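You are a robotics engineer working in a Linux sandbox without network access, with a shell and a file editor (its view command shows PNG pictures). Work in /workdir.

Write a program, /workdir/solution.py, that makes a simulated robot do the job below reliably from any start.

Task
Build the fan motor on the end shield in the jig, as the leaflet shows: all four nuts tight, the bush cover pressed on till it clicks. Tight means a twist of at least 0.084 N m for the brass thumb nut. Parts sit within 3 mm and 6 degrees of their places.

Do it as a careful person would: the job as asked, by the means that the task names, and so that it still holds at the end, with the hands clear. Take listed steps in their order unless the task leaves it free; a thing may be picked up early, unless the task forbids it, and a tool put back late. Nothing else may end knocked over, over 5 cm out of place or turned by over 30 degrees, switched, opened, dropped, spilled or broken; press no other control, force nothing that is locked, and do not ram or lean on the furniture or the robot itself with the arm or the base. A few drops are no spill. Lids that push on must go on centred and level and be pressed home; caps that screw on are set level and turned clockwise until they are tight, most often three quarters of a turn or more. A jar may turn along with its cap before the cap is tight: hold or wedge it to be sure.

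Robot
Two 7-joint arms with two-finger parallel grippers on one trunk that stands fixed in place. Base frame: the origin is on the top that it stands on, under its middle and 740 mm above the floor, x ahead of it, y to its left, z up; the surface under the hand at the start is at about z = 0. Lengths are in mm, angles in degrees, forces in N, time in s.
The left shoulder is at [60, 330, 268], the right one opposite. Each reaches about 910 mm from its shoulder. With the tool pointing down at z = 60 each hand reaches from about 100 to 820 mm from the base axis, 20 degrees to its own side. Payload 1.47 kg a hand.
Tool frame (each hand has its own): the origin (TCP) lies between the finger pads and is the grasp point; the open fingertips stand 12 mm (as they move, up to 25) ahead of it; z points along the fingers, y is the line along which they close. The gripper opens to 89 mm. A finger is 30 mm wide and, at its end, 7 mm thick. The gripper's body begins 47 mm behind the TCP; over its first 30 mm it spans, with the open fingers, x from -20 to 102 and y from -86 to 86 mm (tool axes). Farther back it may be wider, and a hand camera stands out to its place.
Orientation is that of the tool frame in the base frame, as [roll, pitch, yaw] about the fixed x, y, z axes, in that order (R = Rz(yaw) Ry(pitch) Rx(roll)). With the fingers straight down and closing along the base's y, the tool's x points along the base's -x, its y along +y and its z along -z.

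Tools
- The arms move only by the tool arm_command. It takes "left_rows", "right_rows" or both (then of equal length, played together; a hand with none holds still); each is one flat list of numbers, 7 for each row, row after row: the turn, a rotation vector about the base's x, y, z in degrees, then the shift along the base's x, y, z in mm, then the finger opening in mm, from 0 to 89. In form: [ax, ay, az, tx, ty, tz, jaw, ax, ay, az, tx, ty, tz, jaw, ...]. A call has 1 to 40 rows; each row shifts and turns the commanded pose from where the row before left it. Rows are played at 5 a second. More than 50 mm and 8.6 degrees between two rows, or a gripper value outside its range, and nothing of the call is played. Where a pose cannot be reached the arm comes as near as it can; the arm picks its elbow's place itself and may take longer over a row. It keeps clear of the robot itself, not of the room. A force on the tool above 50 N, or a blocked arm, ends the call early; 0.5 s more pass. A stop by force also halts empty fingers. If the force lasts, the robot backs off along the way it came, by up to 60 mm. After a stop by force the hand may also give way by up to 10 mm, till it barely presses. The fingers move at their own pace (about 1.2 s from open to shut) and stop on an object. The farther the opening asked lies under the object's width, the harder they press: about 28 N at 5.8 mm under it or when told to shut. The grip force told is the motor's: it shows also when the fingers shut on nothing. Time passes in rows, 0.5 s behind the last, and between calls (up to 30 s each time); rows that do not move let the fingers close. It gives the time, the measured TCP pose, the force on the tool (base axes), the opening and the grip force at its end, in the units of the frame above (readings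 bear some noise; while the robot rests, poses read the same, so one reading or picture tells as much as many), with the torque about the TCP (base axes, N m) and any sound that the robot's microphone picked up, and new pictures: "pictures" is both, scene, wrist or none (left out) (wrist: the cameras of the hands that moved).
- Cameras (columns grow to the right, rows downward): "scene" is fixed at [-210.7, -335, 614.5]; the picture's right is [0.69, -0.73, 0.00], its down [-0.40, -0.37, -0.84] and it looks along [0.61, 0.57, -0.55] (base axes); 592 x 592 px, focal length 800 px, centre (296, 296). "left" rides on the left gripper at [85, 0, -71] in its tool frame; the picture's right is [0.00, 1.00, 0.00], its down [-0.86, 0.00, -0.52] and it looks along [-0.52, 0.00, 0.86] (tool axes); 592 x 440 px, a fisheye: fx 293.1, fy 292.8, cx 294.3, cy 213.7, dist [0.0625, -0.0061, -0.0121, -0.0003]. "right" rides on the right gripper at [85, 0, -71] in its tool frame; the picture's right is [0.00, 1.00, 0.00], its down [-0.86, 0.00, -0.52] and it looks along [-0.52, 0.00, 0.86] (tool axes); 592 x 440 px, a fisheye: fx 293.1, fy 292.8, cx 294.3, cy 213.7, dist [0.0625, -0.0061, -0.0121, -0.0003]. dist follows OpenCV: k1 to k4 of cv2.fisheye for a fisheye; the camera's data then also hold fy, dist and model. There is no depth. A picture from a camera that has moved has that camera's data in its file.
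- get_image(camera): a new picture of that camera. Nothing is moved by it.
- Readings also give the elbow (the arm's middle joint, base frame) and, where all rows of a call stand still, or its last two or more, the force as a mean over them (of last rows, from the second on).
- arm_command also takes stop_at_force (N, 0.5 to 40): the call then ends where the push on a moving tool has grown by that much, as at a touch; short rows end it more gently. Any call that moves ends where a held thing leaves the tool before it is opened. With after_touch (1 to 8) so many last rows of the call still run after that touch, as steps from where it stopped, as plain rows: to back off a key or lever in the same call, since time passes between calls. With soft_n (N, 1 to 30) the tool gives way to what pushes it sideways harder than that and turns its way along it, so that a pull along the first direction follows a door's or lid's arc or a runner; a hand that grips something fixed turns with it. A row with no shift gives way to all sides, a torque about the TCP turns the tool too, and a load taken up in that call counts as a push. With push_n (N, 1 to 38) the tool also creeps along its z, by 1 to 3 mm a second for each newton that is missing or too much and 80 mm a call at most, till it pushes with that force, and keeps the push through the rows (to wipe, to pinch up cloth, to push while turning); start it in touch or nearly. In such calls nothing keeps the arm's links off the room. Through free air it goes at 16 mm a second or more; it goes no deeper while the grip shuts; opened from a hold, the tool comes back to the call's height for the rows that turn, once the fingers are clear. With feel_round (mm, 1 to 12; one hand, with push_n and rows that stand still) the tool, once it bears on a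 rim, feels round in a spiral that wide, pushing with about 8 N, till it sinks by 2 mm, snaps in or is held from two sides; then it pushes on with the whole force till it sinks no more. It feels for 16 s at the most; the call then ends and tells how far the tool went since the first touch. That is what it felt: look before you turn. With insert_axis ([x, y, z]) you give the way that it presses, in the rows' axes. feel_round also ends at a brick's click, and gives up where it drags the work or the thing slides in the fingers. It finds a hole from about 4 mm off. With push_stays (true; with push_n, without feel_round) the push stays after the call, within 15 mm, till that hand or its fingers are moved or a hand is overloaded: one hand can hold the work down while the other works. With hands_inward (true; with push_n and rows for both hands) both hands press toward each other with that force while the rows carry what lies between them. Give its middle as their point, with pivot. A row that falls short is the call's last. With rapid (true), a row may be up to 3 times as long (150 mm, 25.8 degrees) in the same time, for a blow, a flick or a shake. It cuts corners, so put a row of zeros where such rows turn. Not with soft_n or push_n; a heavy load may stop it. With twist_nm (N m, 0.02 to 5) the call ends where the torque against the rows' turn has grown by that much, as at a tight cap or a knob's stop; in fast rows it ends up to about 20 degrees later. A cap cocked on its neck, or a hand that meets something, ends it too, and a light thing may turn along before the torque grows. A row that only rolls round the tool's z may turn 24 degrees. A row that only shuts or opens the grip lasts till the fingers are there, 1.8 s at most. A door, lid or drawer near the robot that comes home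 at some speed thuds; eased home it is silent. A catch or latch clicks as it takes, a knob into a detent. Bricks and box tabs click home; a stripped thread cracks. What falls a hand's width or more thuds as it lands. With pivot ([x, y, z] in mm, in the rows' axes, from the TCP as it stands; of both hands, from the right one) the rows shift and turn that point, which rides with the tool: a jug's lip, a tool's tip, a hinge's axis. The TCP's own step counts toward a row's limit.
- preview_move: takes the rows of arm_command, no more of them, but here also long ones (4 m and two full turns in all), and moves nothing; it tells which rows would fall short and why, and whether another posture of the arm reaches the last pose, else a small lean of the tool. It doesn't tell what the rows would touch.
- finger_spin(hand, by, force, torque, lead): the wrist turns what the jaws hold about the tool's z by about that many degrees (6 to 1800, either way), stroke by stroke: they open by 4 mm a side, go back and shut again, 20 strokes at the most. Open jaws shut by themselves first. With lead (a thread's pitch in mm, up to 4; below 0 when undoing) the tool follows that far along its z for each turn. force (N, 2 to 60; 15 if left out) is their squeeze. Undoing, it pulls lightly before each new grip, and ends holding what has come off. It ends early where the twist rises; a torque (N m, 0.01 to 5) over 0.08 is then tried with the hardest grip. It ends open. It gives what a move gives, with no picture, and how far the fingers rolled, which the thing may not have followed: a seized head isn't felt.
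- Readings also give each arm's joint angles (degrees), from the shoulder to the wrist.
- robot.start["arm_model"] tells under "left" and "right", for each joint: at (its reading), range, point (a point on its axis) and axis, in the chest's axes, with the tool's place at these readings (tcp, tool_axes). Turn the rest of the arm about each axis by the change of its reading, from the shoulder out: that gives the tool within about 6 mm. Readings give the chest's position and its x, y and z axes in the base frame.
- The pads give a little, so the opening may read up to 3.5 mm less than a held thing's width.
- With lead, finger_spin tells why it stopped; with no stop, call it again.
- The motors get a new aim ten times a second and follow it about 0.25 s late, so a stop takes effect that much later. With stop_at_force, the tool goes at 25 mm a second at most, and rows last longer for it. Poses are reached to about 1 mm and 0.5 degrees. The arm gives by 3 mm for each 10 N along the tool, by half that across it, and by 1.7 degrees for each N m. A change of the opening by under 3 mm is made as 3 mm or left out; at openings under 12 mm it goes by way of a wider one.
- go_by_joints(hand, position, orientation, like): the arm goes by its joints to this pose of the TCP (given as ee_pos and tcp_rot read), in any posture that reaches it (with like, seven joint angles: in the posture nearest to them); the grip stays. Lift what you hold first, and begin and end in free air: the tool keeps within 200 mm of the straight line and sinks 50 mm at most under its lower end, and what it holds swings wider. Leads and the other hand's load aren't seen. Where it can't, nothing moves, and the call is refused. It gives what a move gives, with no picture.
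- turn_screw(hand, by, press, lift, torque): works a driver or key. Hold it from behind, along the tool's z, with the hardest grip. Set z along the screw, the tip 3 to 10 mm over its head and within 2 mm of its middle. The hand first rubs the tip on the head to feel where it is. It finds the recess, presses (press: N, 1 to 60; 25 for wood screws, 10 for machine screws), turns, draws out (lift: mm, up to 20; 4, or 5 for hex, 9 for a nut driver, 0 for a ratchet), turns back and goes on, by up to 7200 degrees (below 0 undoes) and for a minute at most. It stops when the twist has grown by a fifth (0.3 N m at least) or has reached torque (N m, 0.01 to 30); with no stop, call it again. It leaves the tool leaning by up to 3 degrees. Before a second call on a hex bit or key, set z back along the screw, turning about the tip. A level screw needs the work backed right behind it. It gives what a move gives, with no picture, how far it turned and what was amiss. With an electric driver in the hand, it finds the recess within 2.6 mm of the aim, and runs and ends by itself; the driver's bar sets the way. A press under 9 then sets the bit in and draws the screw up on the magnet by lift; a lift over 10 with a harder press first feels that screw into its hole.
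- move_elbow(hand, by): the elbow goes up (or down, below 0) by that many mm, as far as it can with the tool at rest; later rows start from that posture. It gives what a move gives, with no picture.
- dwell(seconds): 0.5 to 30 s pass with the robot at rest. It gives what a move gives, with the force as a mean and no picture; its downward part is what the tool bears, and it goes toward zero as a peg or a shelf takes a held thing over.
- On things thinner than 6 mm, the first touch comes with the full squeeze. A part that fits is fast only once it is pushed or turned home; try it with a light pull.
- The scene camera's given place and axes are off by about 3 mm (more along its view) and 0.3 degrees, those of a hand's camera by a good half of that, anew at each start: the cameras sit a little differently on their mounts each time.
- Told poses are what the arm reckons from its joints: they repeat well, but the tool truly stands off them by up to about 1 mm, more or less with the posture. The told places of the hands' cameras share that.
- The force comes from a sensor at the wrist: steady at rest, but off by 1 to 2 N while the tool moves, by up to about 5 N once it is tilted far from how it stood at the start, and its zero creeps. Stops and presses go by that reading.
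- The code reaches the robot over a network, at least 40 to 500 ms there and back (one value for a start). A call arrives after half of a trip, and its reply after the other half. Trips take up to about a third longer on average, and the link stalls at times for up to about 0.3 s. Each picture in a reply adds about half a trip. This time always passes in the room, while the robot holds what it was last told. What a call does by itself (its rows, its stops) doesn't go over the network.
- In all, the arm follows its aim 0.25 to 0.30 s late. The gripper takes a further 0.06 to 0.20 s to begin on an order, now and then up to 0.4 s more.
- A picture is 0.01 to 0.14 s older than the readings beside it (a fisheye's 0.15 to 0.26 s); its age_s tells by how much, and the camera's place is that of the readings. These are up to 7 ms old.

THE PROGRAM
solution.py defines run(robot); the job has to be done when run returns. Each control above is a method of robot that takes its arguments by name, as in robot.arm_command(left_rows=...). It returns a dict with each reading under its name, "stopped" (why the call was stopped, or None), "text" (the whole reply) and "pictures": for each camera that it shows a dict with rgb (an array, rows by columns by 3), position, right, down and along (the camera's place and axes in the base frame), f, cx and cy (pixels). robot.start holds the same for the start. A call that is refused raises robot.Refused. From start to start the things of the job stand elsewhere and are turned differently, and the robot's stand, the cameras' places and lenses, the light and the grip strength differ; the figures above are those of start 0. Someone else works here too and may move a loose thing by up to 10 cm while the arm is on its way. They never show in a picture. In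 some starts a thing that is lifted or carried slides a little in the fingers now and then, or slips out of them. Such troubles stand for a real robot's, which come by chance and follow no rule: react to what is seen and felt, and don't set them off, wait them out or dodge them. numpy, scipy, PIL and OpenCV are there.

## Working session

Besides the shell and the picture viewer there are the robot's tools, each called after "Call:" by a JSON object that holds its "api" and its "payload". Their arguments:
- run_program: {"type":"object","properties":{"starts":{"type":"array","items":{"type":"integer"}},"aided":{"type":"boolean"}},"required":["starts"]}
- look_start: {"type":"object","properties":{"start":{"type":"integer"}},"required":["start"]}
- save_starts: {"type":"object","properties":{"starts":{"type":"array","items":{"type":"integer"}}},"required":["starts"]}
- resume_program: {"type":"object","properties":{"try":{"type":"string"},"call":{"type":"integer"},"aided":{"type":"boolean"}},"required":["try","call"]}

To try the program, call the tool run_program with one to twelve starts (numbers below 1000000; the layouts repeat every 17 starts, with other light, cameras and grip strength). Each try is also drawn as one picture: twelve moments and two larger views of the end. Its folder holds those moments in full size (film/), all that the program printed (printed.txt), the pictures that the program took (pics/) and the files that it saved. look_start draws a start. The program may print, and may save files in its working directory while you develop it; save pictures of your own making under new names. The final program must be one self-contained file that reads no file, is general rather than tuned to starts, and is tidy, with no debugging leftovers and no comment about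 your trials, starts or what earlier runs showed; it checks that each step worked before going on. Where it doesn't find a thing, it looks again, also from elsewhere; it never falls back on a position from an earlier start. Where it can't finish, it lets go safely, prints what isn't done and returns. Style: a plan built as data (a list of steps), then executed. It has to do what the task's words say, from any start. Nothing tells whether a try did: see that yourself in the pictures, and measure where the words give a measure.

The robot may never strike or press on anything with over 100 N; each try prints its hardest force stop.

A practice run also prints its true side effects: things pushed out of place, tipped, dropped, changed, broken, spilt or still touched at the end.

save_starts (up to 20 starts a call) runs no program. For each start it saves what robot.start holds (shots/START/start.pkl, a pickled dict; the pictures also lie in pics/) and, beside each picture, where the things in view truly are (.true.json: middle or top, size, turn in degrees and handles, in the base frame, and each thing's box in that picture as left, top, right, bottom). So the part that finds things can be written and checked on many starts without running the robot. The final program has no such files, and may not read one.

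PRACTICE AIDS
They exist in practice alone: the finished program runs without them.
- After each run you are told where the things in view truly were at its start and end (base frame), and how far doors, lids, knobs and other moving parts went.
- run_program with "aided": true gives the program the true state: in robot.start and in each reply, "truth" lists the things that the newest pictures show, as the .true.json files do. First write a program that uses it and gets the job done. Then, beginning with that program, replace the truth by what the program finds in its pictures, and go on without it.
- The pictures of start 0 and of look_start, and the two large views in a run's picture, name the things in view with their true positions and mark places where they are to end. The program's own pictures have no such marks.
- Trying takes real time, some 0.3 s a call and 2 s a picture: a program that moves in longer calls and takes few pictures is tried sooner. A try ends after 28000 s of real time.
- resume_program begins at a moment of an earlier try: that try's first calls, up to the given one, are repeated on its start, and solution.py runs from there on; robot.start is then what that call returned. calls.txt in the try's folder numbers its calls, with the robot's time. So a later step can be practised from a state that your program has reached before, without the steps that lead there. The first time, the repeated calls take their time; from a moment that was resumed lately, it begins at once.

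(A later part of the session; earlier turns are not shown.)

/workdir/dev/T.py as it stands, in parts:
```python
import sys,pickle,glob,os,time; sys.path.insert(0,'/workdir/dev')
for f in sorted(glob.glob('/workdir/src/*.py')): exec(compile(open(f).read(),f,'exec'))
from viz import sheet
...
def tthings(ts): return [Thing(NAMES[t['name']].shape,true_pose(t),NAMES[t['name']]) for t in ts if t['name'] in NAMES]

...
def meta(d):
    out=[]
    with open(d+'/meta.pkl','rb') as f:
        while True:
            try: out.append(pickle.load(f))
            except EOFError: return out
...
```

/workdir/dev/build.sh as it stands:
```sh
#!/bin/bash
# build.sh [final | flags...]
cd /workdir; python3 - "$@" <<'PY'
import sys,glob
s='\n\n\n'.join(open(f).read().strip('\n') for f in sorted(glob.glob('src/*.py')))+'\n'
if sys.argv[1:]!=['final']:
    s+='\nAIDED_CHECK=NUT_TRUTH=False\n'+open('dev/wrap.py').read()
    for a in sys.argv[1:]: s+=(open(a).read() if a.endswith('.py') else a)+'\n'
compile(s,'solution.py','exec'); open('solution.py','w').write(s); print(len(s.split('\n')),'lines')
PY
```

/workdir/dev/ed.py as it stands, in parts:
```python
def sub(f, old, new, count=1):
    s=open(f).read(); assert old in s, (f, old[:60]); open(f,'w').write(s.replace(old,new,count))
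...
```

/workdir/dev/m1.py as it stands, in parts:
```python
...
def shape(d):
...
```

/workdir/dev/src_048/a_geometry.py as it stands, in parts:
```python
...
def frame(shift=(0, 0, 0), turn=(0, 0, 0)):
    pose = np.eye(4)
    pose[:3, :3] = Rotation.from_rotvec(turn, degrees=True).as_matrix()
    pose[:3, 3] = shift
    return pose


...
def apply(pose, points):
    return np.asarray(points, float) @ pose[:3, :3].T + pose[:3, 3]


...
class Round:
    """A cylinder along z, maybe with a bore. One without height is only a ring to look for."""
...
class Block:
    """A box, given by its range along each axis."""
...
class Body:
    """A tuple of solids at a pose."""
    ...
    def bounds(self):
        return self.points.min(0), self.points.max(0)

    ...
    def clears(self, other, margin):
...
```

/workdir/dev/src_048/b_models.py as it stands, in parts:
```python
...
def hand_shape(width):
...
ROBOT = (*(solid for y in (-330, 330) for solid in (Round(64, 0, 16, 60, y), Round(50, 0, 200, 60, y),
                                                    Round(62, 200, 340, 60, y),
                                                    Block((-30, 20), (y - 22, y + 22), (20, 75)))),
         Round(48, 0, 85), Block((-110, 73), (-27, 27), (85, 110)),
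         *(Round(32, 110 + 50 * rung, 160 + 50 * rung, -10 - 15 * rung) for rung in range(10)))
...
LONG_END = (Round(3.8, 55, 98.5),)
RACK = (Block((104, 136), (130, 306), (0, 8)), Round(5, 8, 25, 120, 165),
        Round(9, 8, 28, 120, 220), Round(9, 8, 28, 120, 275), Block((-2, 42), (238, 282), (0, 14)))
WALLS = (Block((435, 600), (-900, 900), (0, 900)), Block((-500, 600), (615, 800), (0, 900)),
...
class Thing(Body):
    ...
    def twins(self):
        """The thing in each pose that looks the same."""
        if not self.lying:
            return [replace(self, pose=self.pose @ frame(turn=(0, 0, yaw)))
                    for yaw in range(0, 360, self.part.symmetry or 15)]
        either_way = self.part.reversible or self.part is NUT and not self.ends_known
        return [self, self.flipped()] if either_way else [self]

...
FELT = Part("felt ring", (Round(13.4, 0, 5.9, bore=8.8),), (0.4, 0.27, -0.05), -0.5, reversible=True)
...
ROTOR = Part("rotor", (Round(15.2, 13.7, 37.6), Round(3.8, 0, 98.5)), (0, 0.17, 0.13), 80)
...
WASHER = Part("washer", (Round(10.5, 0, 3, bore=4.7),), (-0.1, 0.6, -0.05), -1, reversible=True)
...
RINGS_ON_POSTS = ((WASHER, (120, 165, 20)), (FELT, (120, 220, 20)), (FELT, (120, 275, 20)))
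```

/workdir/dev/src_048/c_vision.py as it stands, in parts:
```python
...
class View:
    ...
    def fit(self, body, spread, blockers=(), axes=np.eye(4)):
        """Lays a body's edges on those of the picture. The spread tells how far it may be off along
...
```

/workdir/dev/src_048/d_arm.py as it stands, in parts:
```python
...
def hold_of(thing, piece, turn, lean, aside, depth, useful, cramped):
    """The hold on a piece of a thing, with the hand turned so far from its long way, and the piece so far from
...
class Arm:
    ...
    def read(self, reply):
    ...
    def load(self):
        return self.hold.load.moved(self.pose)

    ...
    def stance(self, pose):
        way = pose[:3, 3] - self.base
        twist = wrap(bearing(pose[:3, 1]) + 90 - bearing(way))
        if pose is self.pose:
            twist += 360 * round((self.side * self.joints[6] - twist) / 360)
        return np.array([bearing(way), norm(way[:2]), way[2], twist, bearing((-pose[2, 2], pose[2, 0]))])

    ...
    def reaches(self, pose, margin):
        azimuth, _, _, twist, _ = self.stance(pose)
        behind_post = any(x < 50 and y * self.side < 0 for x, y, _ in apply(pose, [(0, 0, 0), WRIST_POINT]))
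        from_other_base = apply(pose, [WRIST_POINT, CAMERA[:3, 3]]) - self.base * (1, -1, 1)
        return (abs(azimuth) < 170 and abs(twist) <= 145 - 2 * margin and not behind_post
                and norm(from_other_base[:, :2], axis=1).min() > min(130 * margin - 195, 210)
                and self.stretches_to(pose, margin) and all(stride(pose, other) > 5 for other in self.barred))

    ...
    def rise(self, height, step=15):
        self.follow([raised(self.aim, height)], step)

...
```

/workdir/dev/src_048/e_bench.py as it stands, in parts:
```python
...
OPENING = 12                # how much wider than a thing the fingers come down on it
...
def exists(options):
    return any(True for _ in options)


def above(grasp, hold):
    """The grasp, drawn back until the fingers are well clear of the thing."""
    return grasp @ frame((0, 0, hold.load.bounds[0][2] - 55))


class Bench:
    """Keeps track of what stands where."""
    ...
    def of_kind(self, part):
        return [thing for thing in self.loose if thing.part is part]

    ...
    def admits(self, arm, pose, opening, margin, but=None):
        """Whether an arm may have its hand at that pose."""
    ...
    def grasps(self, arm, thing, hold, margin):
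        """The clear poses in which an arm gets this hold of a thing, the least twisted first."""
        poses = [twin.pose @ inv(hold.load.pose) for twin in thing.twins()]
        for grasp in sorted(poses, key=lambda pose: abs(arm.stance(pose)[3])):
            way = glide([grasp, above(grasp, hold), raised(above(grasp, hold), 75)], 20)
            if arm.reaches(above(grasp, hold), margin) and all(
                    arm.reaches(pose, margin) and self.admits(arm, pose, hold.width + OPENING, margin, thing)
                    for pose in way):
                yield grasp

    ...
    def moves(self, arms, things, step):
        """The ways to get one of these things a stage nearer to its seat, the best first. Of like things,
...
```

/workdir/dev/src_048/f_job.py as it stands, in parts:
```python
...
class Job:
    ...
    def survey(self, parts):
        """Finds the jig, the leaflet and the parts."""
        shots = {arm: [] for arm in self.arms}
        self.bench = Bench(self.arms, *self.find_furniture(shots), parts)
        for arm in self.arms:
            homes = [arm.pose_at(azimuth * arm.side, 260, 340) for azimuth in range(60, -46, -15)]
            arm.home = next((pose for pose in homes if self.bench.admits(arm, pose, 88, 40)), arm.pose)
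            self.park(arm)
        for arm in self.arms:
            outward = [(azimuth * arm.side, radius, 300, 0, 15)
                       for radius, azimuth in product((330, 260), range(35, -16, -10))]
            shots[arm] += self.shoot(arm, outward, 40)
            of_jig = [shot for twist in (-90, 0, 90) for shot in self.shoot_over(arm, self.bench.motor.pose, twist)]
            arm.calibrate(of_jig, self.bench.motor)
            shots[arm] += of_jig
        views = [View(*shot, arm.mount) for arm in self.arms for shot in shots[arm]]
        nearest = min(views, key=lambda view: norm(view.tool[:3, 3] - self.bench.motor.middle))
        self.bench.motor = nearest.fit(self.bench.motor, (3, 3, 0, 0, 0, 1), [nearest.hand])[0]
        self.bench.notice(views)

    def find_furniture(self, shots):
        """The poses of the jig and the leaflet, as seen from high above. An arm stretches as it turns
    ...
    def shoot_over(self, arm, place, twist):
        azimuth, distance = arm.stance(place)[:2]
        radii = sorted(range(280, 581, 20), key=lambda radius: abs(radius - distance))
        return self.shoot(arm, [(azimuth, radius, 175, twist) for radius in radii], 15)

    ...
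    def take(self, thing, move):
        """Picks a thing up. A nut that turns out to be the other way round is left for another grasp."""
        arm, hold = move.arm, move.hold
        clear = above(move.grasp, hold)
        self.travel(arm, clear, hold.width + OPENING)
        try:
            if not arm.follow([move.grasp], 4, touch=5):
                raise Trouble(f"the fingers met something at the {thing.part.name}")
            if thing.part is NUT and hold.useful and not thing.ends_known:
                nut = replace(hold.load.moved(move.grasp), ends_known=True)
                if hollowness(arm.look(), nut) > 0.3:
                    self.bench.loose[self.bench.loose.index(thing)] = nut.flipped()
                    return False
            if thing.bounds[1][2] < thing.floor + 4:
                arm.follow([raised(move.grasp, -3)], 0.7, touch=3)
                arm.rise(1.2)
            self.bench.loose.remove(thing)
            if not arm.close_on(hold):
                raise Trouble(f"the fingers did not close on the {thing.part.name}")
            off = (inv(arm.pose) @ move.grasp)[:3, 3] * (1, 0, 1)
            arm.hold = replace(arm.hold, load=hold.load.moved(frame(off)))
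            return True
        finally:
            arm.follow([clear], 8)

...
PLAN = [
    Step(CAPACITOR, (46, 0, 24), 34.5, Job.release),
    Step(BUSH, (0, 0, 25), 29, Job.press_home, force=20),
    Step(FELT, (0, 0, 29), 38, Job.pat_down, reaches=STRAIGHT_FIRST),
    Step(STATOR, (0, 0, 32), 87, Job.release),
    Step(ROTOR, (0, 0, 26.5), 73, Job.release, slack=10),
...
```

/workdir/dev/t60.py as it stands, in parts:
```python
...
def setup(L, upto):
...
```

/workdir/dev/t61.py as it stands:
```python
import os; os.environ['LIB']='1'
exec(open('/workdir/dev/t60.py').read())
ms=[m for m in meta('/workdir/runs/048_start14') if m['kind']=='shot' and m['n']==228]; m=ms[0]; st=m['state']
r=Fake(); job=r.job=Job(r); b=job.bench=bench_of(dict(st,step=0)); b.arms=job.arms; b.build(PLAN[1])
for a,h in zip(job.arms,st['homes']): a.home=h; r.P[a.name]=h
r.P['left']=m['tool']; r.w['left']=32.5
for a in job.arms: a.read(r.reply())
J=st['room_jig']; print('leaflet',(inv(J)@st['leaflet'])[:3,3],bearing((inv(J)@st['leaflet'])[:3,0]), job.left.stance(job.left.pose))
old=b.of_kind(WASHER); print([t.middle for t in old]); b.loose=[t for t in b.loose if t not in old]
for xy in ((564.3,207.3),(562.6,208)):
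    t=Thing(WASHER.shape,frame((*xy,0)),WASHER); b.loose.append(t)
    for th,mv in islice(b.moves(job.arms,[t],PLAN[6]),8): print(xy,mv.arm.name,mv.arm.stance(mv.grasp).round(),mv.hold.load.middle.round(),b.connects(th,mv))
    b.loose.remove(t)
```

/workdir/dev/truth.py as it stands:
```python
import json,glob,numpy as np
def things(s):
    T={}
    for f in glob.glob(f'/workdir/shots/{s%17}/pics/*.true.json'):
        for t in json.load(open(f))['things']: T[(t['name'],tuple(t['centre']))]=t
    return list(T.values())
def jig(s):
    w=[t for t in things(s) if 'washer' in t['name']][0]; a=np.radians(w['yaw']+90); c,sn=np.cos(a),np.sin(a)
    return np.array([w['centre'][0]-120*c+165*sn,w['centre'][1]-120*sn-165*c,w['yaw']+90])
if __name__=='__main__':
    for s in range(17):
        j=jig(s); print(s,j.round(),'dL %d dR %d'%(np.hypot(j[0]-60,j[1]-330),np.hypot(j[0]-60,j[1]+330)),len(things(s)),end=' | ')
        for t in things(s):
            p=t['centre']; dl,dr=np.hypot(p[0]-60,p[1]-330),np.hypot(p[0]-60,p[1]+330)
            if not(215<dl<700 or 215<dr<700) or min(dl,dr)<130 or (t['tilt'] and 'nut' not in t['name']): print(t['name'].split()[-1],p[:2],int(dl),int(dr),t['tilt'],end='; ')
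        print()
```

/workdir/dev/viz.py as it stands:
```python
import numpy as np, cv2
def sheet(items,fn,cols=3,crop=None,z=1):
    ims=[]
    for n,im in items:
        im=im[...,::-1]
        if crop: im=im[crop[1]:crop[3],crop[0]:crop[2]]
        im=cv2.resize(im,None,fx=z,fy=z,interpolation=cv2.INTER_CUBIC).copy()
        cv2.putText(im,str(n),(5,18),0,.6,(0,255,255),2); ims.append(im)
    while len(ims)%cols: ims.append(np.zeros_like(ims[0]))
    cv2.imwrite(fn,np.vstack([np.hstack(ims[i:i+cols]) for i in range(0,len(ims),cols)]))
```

```bash
cd /workdir/dev; cat >> t61.py <<'E'
t=Thing(WASHER.shape,frame((562.6,208,0)),WASHER); a=job.left
for aside in (-10.5,10.5):
    h=hold_of(t,t.shape,0,0,aside,5,False,True)
    for tw in t.twins():
        g=tw.pose@inv(h.load.pose); s=a.stance(g)
        if min(abs(s[3]+45),abs(s[3]-135))<20:
            hand=Body(hand_shape(33),g)
            print(aside,s.round(1),apply(inv(J),g[:3,3]).round(1),a.reaches(g,2),'low %.2f'%hand.bounds[0][2],[(i-len(ROBOT)) for i,body in enumerate(b.room) if not hand.clears(body,2)],[x.part.name for x in b.loose if not hand.clears(x,2)])
E
python3 t61.py | tail -14; grep -n -B1 -A14 "def clears" ../src/a_geometry.py
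```

```text
(564.3, 207.3) left [-14. 524.  29. 134. -10.] [12.  0. 26.] True
(564.3, 207.3) left [-14. 524.  29. 134. -10.] [12.  0. 26.] True
-10.5 [-12.6 512.2  27.  117.6   0. ] [138.6 190.3  27. ] True low 2.59 [0, 1] []
-10.5 [-12.8 510.   27.  132.8   0. ] [137.6 187.8  27. ] True low 2.59 [0, 1, 2] ['felt ring']
-10.5 [-13.  508.3  27.  148.    0. ] [137.2 185.1  27. ] False low 2.59 [0, 1, 2] ['felt ring']
-10.5 [-14.7 522.3  27.  -60.3   0. ] [156.8 179.8  27. ] True low 2.59 [0, 15, 16, 17] []
-10.5 [-14.5 524.5  27.  -45.5   0. ] [157.9 182.4  27. ] True low 2.59 [0, 15, 16, 17] []
-10.5 [-14.2 526.2  27.  -30.8   0. ] [158.2 185.1  27. ] True low 2.59 [15, 16, 17] []
10.5 [-14.7 522.3  27.  119.7   0. ] [156.8 179.8  27. ] True low 2.59 [0] []
10.5 [-14.5 524.5  27.  134.5   0. ] [157.9 182.4  27. ] True low 2.59 [0] []
10.5 [-14.2 526.2  27.  149.2   0. ] [158.2 185.1  27. ] False low 2.59 [] []
10.5 [-12.6 512.2  27.  -62.4   0. ] [138.6 190.3  27. ] True low 2.59 [0, 1, 15] []
10.5 [-12.8 510.   27.  -47.2   0. ] [137.6 187.8  27. ] True low 2.59 [0, 1, 2, 15] ['felt ring']
10.5 [-13.  508.3  27.  -32.    0. ] [137.2 185.1  27. ] True low 2.59 [0, 1, 2, 15] ['felt ring']
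206-
207:    def clears(self, other, margin):
208-        for one, two in ((self, other), (other, self)):
209-            low, high = two.bounds[0] - margin, two.bounds[1] + margin
210-            if (one.bounds[0] > high).any() or (one.bounds[1] < low).any():
211-                return True
212-            near = one.points[((one.points > low) & (one.points < high)).all(1)]
213-            if len(near) and two.distance(near).min() < margin:
214-                return False
215-        return True
216-
217-    def hides(self, points, eye, grow=-0.15):
218-        back = inv(self.pose)
219-        start = apply(back, points)
220-        way = apply(back, eye) - start
221-        way[abs(way) < 1e-6] = 1e-6
```

```bash
cd /workdir/dev; cat > t62.py <<'E'
exec(open('/workdir/dev/T.py').read())
for d in sorted(glob.glob('/workdir/runs/04[58]_start*')+glob.glob('/workdir/runs/034_start*')):
    if not os.path.exists(d+'/meta.pkl'): continue
    s=int(d.split('start')[1]); st=next(m for m in meta(d) if m['kind']=='step')['state']
    rings=[t for t in tthings(TR.things(s%17)) if t.part in (FELT,WASHER)]
    e=lambda J:max(min(norm((apply(J,p)-t.pose[:3,3])[:2]) for t in rings) for _,p in RINGS_ON_POSTS)
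    print(s%17,'%.1f>%.1f'%(e(st['room_jig']),e(st['jig'])),end=' | ')
E
python3 t62.py
```

```text
7 1.3>1.0 | 8 2.6>0.9 | 9 3.3>1.0 | 10 2.2>0.6 | 11 4.0>0.7 | 12 4.3>2.0 | 13 1.7>0.8 | 14 2.0>1.8 | 15 4.0>1.8 | 16 3.2>1.5 | 0 1.7>1.0 | 1 2.9>1.1 | 0 0.9>0.4 | 10 2.2>0.6 | 12 1.5>0.4 | 14 5.8>0.9 | 3 1.3>0.3 | 5 2.1>1.0 | 
```

```bash
cd /workdir; grep -n -B9 -A3 "passed its limit" runs/047_start0/log.txt | cut -c1-200; grep -h "FELL washer" runs/047_start0/log.txt; grep -h -A12 "TAKE . use washer@\[.* 1\.5\]" runs/0[34]*/log.txt | grep "r j0 \[" | awk '{print}' | cut -c1-150 | head -30
```

```text
499-  . 628 1105s l go_by_joints [420.9 428.5  78.5] F [ 0.7  0.6 -0.3] w 33.1 0.0 e1/-0
500-  . 629 1106s l 2r j33 picture=wrist [420.8 428.6  78.5] F [ 0.8  0.7 -0.2] w 33.1 0.2 e1/-0
501- INSPECT washer@[420.7 428.   21.5] ax[0.0, 0.0, 1.0] yaw-0 -> None score 0.29 TRUE [424.0, 460.0, 10.0] yaw 49.0 tilt 0 z [8.0, 11.0]
502-  . 632 1109s l go_by_joints [423.5 460.4  65.8] F [ 0.8  0.7 -0.4] w 33.1 0.1 e-1/-0
503-  . 633 1111s l 2r j33 picture=wrist [423.5 460.   66. ] F [ 0.8  0.8 -0.3] w 33.1 0.1 e-1/-0
504- INSPECT washer@[423.4 459.5   9.5] ax[0.0, 0.0, 1.0] yaw-0 -> washer@[423.5 459.3   9.5] ax[0.0, 0.0, 1.0] yaw-0 score 0.51 TRUE [424.0, 460.0, 10.0] yaw 49.0 tilt 0 z [8.0, 11.0]
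505- TAKE l use washer@[423.5 459.3   9.5] ax[0.0, 0.0, 1.0] yaw-0 [ 20. 386.  35.  70.   0.] > [-15. 249. 104.  15.   0.]
506-  . 635 1116s l 8r j33 stop_at=5 [423.4 459.5  34.7] F [ 0.7  0.7 -0.1] w 33.1 0.0 e-1/-1
507-  . 636 1118s l 6r j33 stop_at=3 [423.4 459.6  32.7] F [0.6 0.6 0.3] w 33.1 0.1 e-1/-1 TOUCH
508:  . 637 1120s l 1r j0 [421.6 456.8  35.8] F [ 0.9 -0.3  0. ] w 0.0 22.3 e-1/-1 stopped in row 1 (left hand): the force on the tool passed its limit at 87 N (the readings are from after the stop); 
509-  . 638 1121s l 3r j0 [422.6 456.9  35.9] F [ 0.7 -1.9  0.3] w 0.0 21.9 e-1/-1
510-  . 639 1123s l 1r j33 [422.5 456.9  35.8] F [0.9 0.6 0. ] w 32.8 0.0 e-1/-1
511-  . 640 1125s l 4r j33 [424.6 459.7  66. ] F [ 0.7  0.5 -0.2] w 32.8 0.0 e-1/-0
 FELL washer jig[124. 196.  10.] tilt 0
  . 101 688s l 1r j0 [449.5 426.9  25.2] F [0.7 0.  2.2] w 20.5 28.0 e-0/-1
  . 102 690s l 3r j0 [449.4 426.9  25.2] F [ 0.9 -0.3  2.3] w 20.5 27.3 e-0/-1
  . 103 692s l 5r j0 [449.6 427.9  58.5] F [ 0.3 -0.2  0.5] w 20.5 27.3 e-1/-0
  . 157 241s l 1r j0 [425.6 174.6  25.6] F [ 0.1 -0.3  1.4] w 20.8 27.9 e-0/0
  . 158 242s l 3r j0 [425.6 174.6  25.6] F [ 0.4 -0.4  1.5] w 20.8 27.3 e-0/0
  . 159 244s l 5r j0 [424.3 175.2  57.6] F [-0.5 -0.2  0.3] w 20.8 27.6 e0/-0
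  . 163 247s l 3r j0 [424.1 175.6 159.7] F [-0.1 -0.1 -0.1] w 20.8 27.7 e0/-1
  . 165 250s l 3r j0 [458.  372.5  56.6] F [ 0.1 -0.2 -0.1] w 20.8 27.9 e-2/-1
  . 144 262s l 1r j0 [305.5 186.8  25.5] F [ 0.8 -0.7  1.9] w 20.8 27.8 e1/-1
  . 145 264s l 3r j0 [305.4 186.8  25.5] F [ 1.1 -0.5  2.1] w 20.8 28.0 e1/-1
  . 146 266s l 5r j0 [305.2 186.5  58.1] F [0.4 0.1 0.2] w 20.8 28.0 e1/-1
  . 150 269s l 1r j0 [304.8 186.7  84.5] F [ 0.3 -0.3  0.6] w 20.8 28.1 e1/-2
  . 152 272s l 1r j0 [173.7  74.4  56.8] F [ 0.2 -0.3  0.4] w 20.8 28.1 e2/-3
  . 124 240s r 1r j0 [270.4 170.9  25.5] F [0.6 0.  2.4] w 20.9 28.1 e2/-5
  . 125 242s r 3r j0 [270.4 170.9  25.5] F [0.9 0.3 2.6] w 20.9 27.7 e2/-5
  . 126 244s r 5r j0 [269.8 170.8  57.6] F [-0.7  0.4  0.3] w 20.9 27.7 e2/-5
  . 130 247s r 1r j0 [269.9 170.7  59.9] F [0.2 0.6 0.6] w 20.9 27.8 e2/-5
  . 102 164s l 1r j0 [409.1 272.7  25.3] F [ 0.6 -0.3  1.2] w 20.8 27.8 e3/1
  . 103 165s l 3r j0 [409.  272.7  25.3] F [ 0.8 -0.1  1.5] w 20.8 28.1 e3/1
  . 104 167s l 5r j0 [408.6 272.7  57.8] F [ 0.  -0.3  0. ] w 20.8 28.0 e3/-1
  . 108 169s l 1r j0 [408.4 272.7  59.6] F [ 0.1 -0.6  0.1] w 20.8 27.6 e3/-1
  . 304 502s l 1r j0 [390.7 174.1  25. ] F [-0.3  0.3  1.2] w 20.7 28.0 e5/3
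  . 305 504s l 3r j0 [390.7 174.1  25. ] F [0.2 0.  1.4] w 20.7 27.7 e5/3
  . 306 506s l 5r j0 [390.4 174.3  58.4] F [-0.2 -0.3 -0.1] w 0.0 14.2 e5/0 stopped in row 5 (left hand): the held thing left the tool; the commanded 
  . 329 540s l 1r j0 [392.4 172.3  24.8] F [ 0.3 -0.5  1.2] w 20.7 27.7 e3/2
  . 330 542s l 3r j0 [392.3 172.4  24.8] F [ 0.5 -0.4  1.5] w 20.7 28.4 e3/2
  . 331 543s l 5r j0 [391.8 172.2  57.7] F [-0.4 -0.2 -0.2] w 20.7 28.3 e3/0
  . 335 546s l 1r j0 [392.  172.3  60. ] F [-0.3 -0.3 -0.6] w 20.7 28.0 e3/-1
  . 617 1046s l 1r j0 [364.1 432.   25.3] F [0.  0.2 2.5] w 20.8 27.4 e-1/0
  . 618 1048s l 3r j0 [364.1 432.   25.3] F [0.2 0.6 2.8] w 20.8 27.3 e-1/0
```

```bash
cd /workdir/dev; python3 - <<'E'
exec(open('/workdir/dev/ed.py').read())
sub(B,'''RACK = (Block((104, 136), (130, 306), (0, 8)), Round(5, 8, 25, 120, 165),
        Round(9, 8, 28, 120, 220), Round(9, 8, 28, 120, 275), Block((-2, 42), (238, 282), (0, 14)))''',
'''RACK = (Block((104, 136), (130, 306), (0, 8)), Round(7, 8, 11, 120, 165), Round(5, 11, 25, 120, 165),
        *(solid for y in (220, 275) for solid in (Round(11.5, 8, 11, 120, y), Round(9, 11, 28, 120, y))),
        Block((-2, 42), (238, 282), (0, 14)))''')
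sub(E,'''            if arm.reaches(above(grasp, hold), margin) and all(
                    arm.reaches(pose, margin) and self.admits(arm, pose, hold.width + OPENING, margin, thing)
                    for pose in way):
                yield grasp''','''            if arm.reaches(above(grasp, hold), margin) and all(
                    arm.reaches(pose, margin) and self.admits(arm, pose, hold.width + OPENING, margin, thing)
                    for pose in way) and self.admits(arm, grasp, hold.width, 2, thing):
                yield grasp''')
sub(F,'''        self.bench = Bench(self.arms, *self.find_furniture(shots), parts)
''','''        jig, leaflet = self.find_furniture(shots)
        self.bench = Bench(self.arms, jig, leaflet, parts)
''')
sub(F,'''            of_jig = [shot for twist in (-90, 0, 90) for shot in self.shoot_over(arm, self.bench.motor.pose, twist)]''',
'''            of_jig = [shot for twist in (-90, 0, 90) for shot in self.shoot_over(arm, jig, twist)]''')
sub(F,'''        self.bench.motor = nearest.fit(self.bench.motor, (3, 3, 0, 0, 0, 1), [nearest.hand])[0]
''','''        motor, _ = nearest.fit(self.bench.motor, (3, 3, 0, 0, 0, 1), [nearest.hand])
        self.bench = Bench(self.arms, motor.pose, leaflet, parts)
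''')
sub(F,'''        """Finds the jig, the leaflet and the parts."""''','''        """Finds the jig and the leaflet roughly, then the jig from close by, and the parts."""''')
sub(F,'arm.rise(1.2)','arm.rise(0.6)')
E
cat ed.py; sed 's#/workdir/src/#/workdir/dev/src_048/#' T.py > T048.py; sed 's#dev/T.py#dev/T048.py#' dry.py > dry048.py
(V=1 timeout 560 python3 dry048.py $(seq 0 16) > o1.txt 2>&1 &); V=1 timeout 560 python3 dry.py $(seq 0 16) > o2.txt 2>&1; sleep 5; grep -c . o1.txt o2.txt; grep '!!' o1.txt o2.txt; diff <(sed 's/| cpu [0-9]*//' o1.txt) <(sed 's/| cpu [0-9]*//' o2.txt); grep -h "SHIFT\|^L" o2.txt | cut -c1-110
```

```text
def sub(f, old, new, count=1):
    s=open(f).read(); assert old in s, (f, old[:60]); open(f,'w').write(s.replace(old,new,count))
def between(f, a, b, new):
    s=open(f).read(); i=s.index(a); j=s.index(b,i+1); open(f,'w').write(s[:i]+new+s[j:])
A,B,C,D,E,F=[f'/workdir/src/{n}.py' for n in 'a_geometry b_models c_vision d_arm e_bench f_job'.split()]
o1.txt:397
o2.txt:397
218c218
<    rotor l SHIFT [-8, 328, 35, -29, 0]>[-31, 268, 35, -115, 0]
---
>    rotor l SHIFT [-7, 319, 35, -30, 0]>[-29, 273, 35, -117, 0]
L0 homes 59 -29
   rotor l SHIFT [10, 146, 104, 0, -10]>[14, 283, 104, 0, -10]
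L1 homes 29 -59
   rotor l SHIFT [-58, 99, 104, 5, -20]>[-42, 287, 104, 0, -20]
   nut r SHIFT [-1, 176, 29, 22, -10]>[-4, 284, 29, 2, -10]
L2 homes 45 -59
   capac l SHIFT [-82, 538, 39, 96, -20]>[-73, 525, 39, 44, -20]
   front l SHIFT [-80, 337, 30, 42, -20]>[-72, 411, 30, 43, -20]
L3 homes 59 -45
   bush l SHIFT [-41, 145, 33, 4, -10]>[-58, 273, 33, 0, -10]
   front l SHIFT [15, 187, 34, -40, -10]>[62, 283, 34, 0, -10]
   nut l SHIFT [-75, 150, 31, 22, -20]>[-76, 284, 31, 47, -20]
L4 homes 59 14
   front l SHIFT [-83, 153, 28, 82, -30]>[-66, 297, 31, 0, -30]
   nut l SHIFT [-28, 201, 31, 96, -30]>[-52, 290, 31, 2, -30]
L5 homes 59 14
   bush l SHIFT [-40, 182, 31, -2, -10]>[-50, 283, 31, 0, -10]
   nut l SHIFT [-79, 306, 31, 109, -20]>[-74, 325, 31, 0, -20]
L6 homes 45 -59
   nut r SHIFT [80, 525, 29, -115, -10]>[54, 452, 29, 0, -10]
   nut r SHIFT [4, 106, 31, -40, -30]>[6, 289, 31, 0, -30]
   bush l SHIFT [-154, 114, 31, 35, -30]>[76, 280, 31, -88, -30]
L7 homes 59 -45
   front l SHIFT [-24, 170, 32, 14, -10]>[46, 293, 32, 0, -10]
   nut l SHIFT [-75, 564, 29, 86, -10]>[-74, 528, 29, 45, -10]
   cover l SHIFT [-56, 173, 32, 6, -10]>[-66, 283, 32, 0, -10]
L8 homes 59 14
   front l SHIFT [-31, 117, 37, 43, -30]>[-58, 279, 37, 0, -30]
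L9 homes 45 -59
   felt  l SHIFT [-6, 371, 44, 36, 0]>[-26, 290, 26, 0, 0]
   stato l SHIFT [-65, 182, 35, 18, -10]>[-66, 283, 35, 0, -10]
   rotor l SHIFT [-7, 319, 35, -30, 0]>[-29, 273, 35, -117, 0]
L10 homes 59 -59
   rotor l SHIFT [-39, 414, 35, 41, 0]>[-44, 458, 35, -43, 0]
   nut r SHIFT [89, 435, 27, -116, 0]>[77, 400, 27, 1, 0]
   colla l SHIFT [-74, 190, 29, -5, -10]>[-74, 283, 29, 0, -10]
L11 homes 59 14
   cover l SHIFT [-45, 181, 32, -7, -10]>[-58, 283, 32, 0, -10]
L12 homes 45 -59
   stato l SHIFT [22, 143, 38, 37, -20]>[38, 276, 38, 0, -20]
   bush l SHIFT [-32, 166, 29, -5, -10]>[-32, 290, 29, 43, -10]
L13 homes 29 -59
   nut l SHIFT [-82, 152, 31, 24, -20]>[-74, 285, 31, 0, -20]
   bush r SHIFT [85, 580, 31, -135, -30]>[77, 487, 31, -44, -30]
L14 homes 59 14
   nut l SHIFT [-86, 357, 31, 84, -30]>[-75, 370, 31, 1, -30]
L15 homes 59 -14
   bush l SHIFT [-41, 125, 34, -6, -20]>[-50, 277, 34, 0, -20]
   stato l SHIFT [99, 169, 38, 67, -20]>[86, 276, 38, 0, -20]
L16 homes 59 -45
   bush l SHIFT [-43, 168, 31, -13, -10]>[-10, 283, 31, 0, -10]
   space l SHIFT [-70, 123, 31, 7, -20]>[-74, 317, 31, 0, -20]
   front l SHIFT [-3, 176, 34, -18, -10]>[46, 283, 34, 0, -10]
```

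```bash
cd /workdir; for d in runs/0[2-4]*_start*; do s=${d##*start}; if [ $((s%17)) = 9 ] && [ -f $d/log.txt ]; then echo $d; grep -h "TAKE.*\(felt\|rotor\)" $d/log.txt | cut -c1-170; fi; done; awk '/^L9/{f=1} /^L10/{f=0} f' dev/o2.txt
```

```text
runs/022_start213
 TAKE l SHIFT felt ring@[419.9 284.1  23. ] ax[0.0, 0.0, 1.0] yaw-0 [ -6. 371.  44.  36.   0.] > [-26. 290.  26.   0.   0.]
 TAKE l use felt ring@[311.7 206.9   3. ] ax[-0.0, -0.0, 1.0] yaw-116 [-26. 280.  27.  45.   0.] > [-48. 358.  56. -42.   0.]
 TAKE l SHIFT rotor@[404.  268.3  15.2] ax[0.8, -0.6, 0.0] yaw-37 [ -8. 328.  35. -28.  -0.] > [ 22. 305.  35.   0.   0.]
 TAKE l use rotor@[365.3 452.9  15.2] ax[0.93, 0.37, 0.0] yaw-68 [ 22. 311.  31.  -0. -20.] > [ 28. 392.  31.  62.  70.]
 TAKE l use rotor@[405.9 529.6  49.3] ax[0.0, 0.0, 1.0] yaw90 [ 30. 399. 105.   0.   0.] > [-48. 357. 131. -42.   0.]
 TAKE l use felt ring@[419.9 339.8  23. ] ax[0.0, 0.0, 1.0] yaw-0 [  2. 360.  44.  73.   0.] > [-48. 358. 113. -43.   0.]
runs/026_start26
 TAKE l use felt ring@[420.  284.3  22.9] ax[0.0, 0.0, 1.0] yaw-0 [ -7. 363.  44.  22.  -0.] > [-48. 358.  53. -42.   0.]
 TAKE r SHIFT rotor@[364.6 298.3  15.2] ax[-0.8, 0.59, 0.0] yaw144 [ 62. 694.  35.  81.   0.] > [ 76. 498.  35. -43.   0.]
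 TAKE r use rotor@[198.8 164.6  15.2] ax[0.85, 0.53, 0.0] yaw-58 [ 76. 500.  31. -44. -20.] > [ 12. 432.  31.  62.  70.]
runs/028_start9
runs/045_start706
runs/046_start9
L9 homes 45 -59
   capac l use [-35, 465, 40, -124, 0]>[-43, 391, 64, -47, 0]
   bush r use [70, 411, 31, 6, 0]>[59, 461, 56, 31, 0]
   felt  l SHIFT [-6, 371, 44, 36, 0]>[-26, 290, 26, 0, 0]
   felt  l use [-26, 280, 27, 0, 0]>[-48, 358, 56, -42, 0]
   stato l SHIFT [-65, 182, 35, 18, -10]>[-66, 283, 35, 0, -10]
   stato r use [74, 420, 35, -50, 0]>[59, 461, 67, -59, 0]
   rotor l SHIFT [-7, 319, 35, -30, 0]>[-29, 273, 35, -117, 0]
   rotor l use [-32, 266, 31, -114, -20]>[8, 472, 31, -62, 70]
   rotor l use [6, 480, 105, 0, 0]>[-48, 358, 131, -42, 0]
   space l use [-3, 399, 28, 2, 0]>[-48, 358, 93, -42, 0]
   washe l use [-16, 374, 44, 1, 0]>[-48, 358, 101, -42, 0]
   front l use [-68, 417, 34, -28, 0]>[-48, 358, 98, -42, 0]
   nut l use [-31, 424, 27, 42, 0]>[-51, 514, 28, 61, 68]
   nut r use [38, 427, 32, 2, 0]>[60, 430, 116, 30, 0]
   nut l use [-44, 542, 27, -113, 0]>[-51, 514, 28, 61, 68]
   nut r use [38, 427, 32, 2, 0]>[58, 493, 116, 32, 0]
   nut r use [34, 357, 27, -37, 0]>[12, 400, 28, 92, 68]
   nut r use [14, 400, 32, 0, 0]>[63, 470, 116, 27, 0]
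   nut r use [27, 391, 27, -39, 0]>[23, 394, 28, -61, 68]
   nut r use [22, 402, 32, -30, 0]>[55, 455, 116, 35, 0]
   bush l use [-28, 334, 31, 4, 0]>[-48, 358, 116, -42, 0]
   felt  l use [1, 360, 44, -1, 0]>[-48, 358, 113, -42, 0]
   cover r use [14, 337, 32, 6, 0]>[59, 461, 116, 31, 0]
   colla r use [4, 396, 29, -7, 0]>[59, 461, 130, 31, 0] | cpu 13 rows 979 hops 139
```

```bash
cd /workdir/dev; cat > t63.py <<'E'
import os; os.environ['LIB']='1'
exec(open('/workdir/dev/t60.py').read())
job,b,J=setup(9,4); t=b.of_kind(ROTOR)[0]; a=job.left; print(apply(inv(J),t.middle))
for aside in (0,-5,5,-10.5,10.5):
  for turn in (0,180):
    h=hold_of(t,t.shape[:1],turn,0,aside,5,False,True); g=t.pose@inv(h.load.pose)
    if abs(a.stance(g)[3]+30)>5: continue
    print(aside,a.stance(g).round(),[[(i-len(ROBOT),max([k for k in (0,1,2,3,5,10) if hand.clears(body,k)],default=-1)) for i,body in enumerate(b.room) if not hand.clears(body,10)] for hand in (Body(hand_shape(round(h.width+w)),g) for w in (12,0))])
for th,m in islice(b.moves(job.arms,[t],PLAN[4]),1): print(m.hold.load.middle,m.hold.width)
E
python3 t63.py; grep -c . ../runs/045_start706/log.txt; grep -h "STEP\|TROUBLE" ../runs/045_start706/log.txt | head
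```

```text
[103.8  204.15  15.19]
0 [ -8. 328.  35. -29.   0.] [[(0, 3), (3, 0), (4, 3)], [(0, 2), (3, 0), (4, 3)]]
-5 [ -9. 333.  35. -28.   0.] [[(0, 3), (3, 0), (4, -1)], [(0, 2), (3, -1), (4, -1)]]
5 [ -8. 324.  35. -29.   0.] [[(0, 3), (3, 5), (4, 5)], [(0, 2), (3, 5), (4, 5)]]
-10.5 [ -9. 338.  35. -28.   0.] [[(0, 3), (3, 0), (4, -1)], [(0, 2), (3, -1), (4, -1)]]
10.5 [ -7. 319.  35. -30.   0.] [[(0, 3)], [(0, 3)]]
[34.1 -0.  19.6] 30.399964881899713
405
STEP 0 capacitor call 61 t 84 real 236
 TROUBLE fit the capacitor has slipped
STEP 0 capacitor call 80 t 140 real 290
 TROUBLE fit the fingers did not close on the capacitor
STEP 0 capacitor call 137 t 219 real 397
 TROUBLE fit the fingers did not close on the capacitor
STEP 0 capacitor call 179 t 280 real 468
 TROUBLE fit the fingers did not close on the capacitor
STEP 0 capacitor call 230 t 358 real 555
 TROUBLE fit the fingers did not close on the capacitor
```

```bash
cd /workdir; dev/build.sh final; awk 'length>120' solution.py; python3 -m pyflakes solution.py 2>&1 | head; cp solution.py dev/solution_049.py; cp -r src dev/src_049; sed -n 1,40p solution.py
```

```text
1700 lines
python3.13: No module named pyflakes
"""Builds the fan motor on the end shield in the jig, step by step as the leaflet shows.

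Lengths are in mm, angles in degrees, forces in N. A pose is a 4 x 4 matrix. The hand cameras
find the jig and the parts by matching their models; touch tells whether a part has gone home.
"""
from contextlib import suppress
from dataclasses import dataclass, replace
from functools import cached_property, lru_cache
from itertools import islice, pairwise, product
from operator import itemgetter

import cv2
import numpy as np
from numpy.linalg import inv, norm
from scipy.spatial.transform import Rotation, Slerp


class Trouble(Exception):
    """Something did not go as planned; the step may be tried again."""


class Impasse(Exception):
    """A part is lost, or it is in the motor but not home; the job cannot go on."""


# ---------------------------------------------------------------- poses and solids

def frame(shift=(0, 0, 0), turn=(0, 0, 0)):
    pose = np.eye(4)
    pose[:3, :3] = Rotation.from_rotvec(turn, degrees=True).as_matrix()
    pose[:3, 3] = shift
    return pose


def raised(pose, height):
    return frame((0, 0, height)) @ pose


def hand_pose(point, facing, lean=0):
    """Fingers down, with the camera on the side of that bearing. A lean raises the camera."""
```

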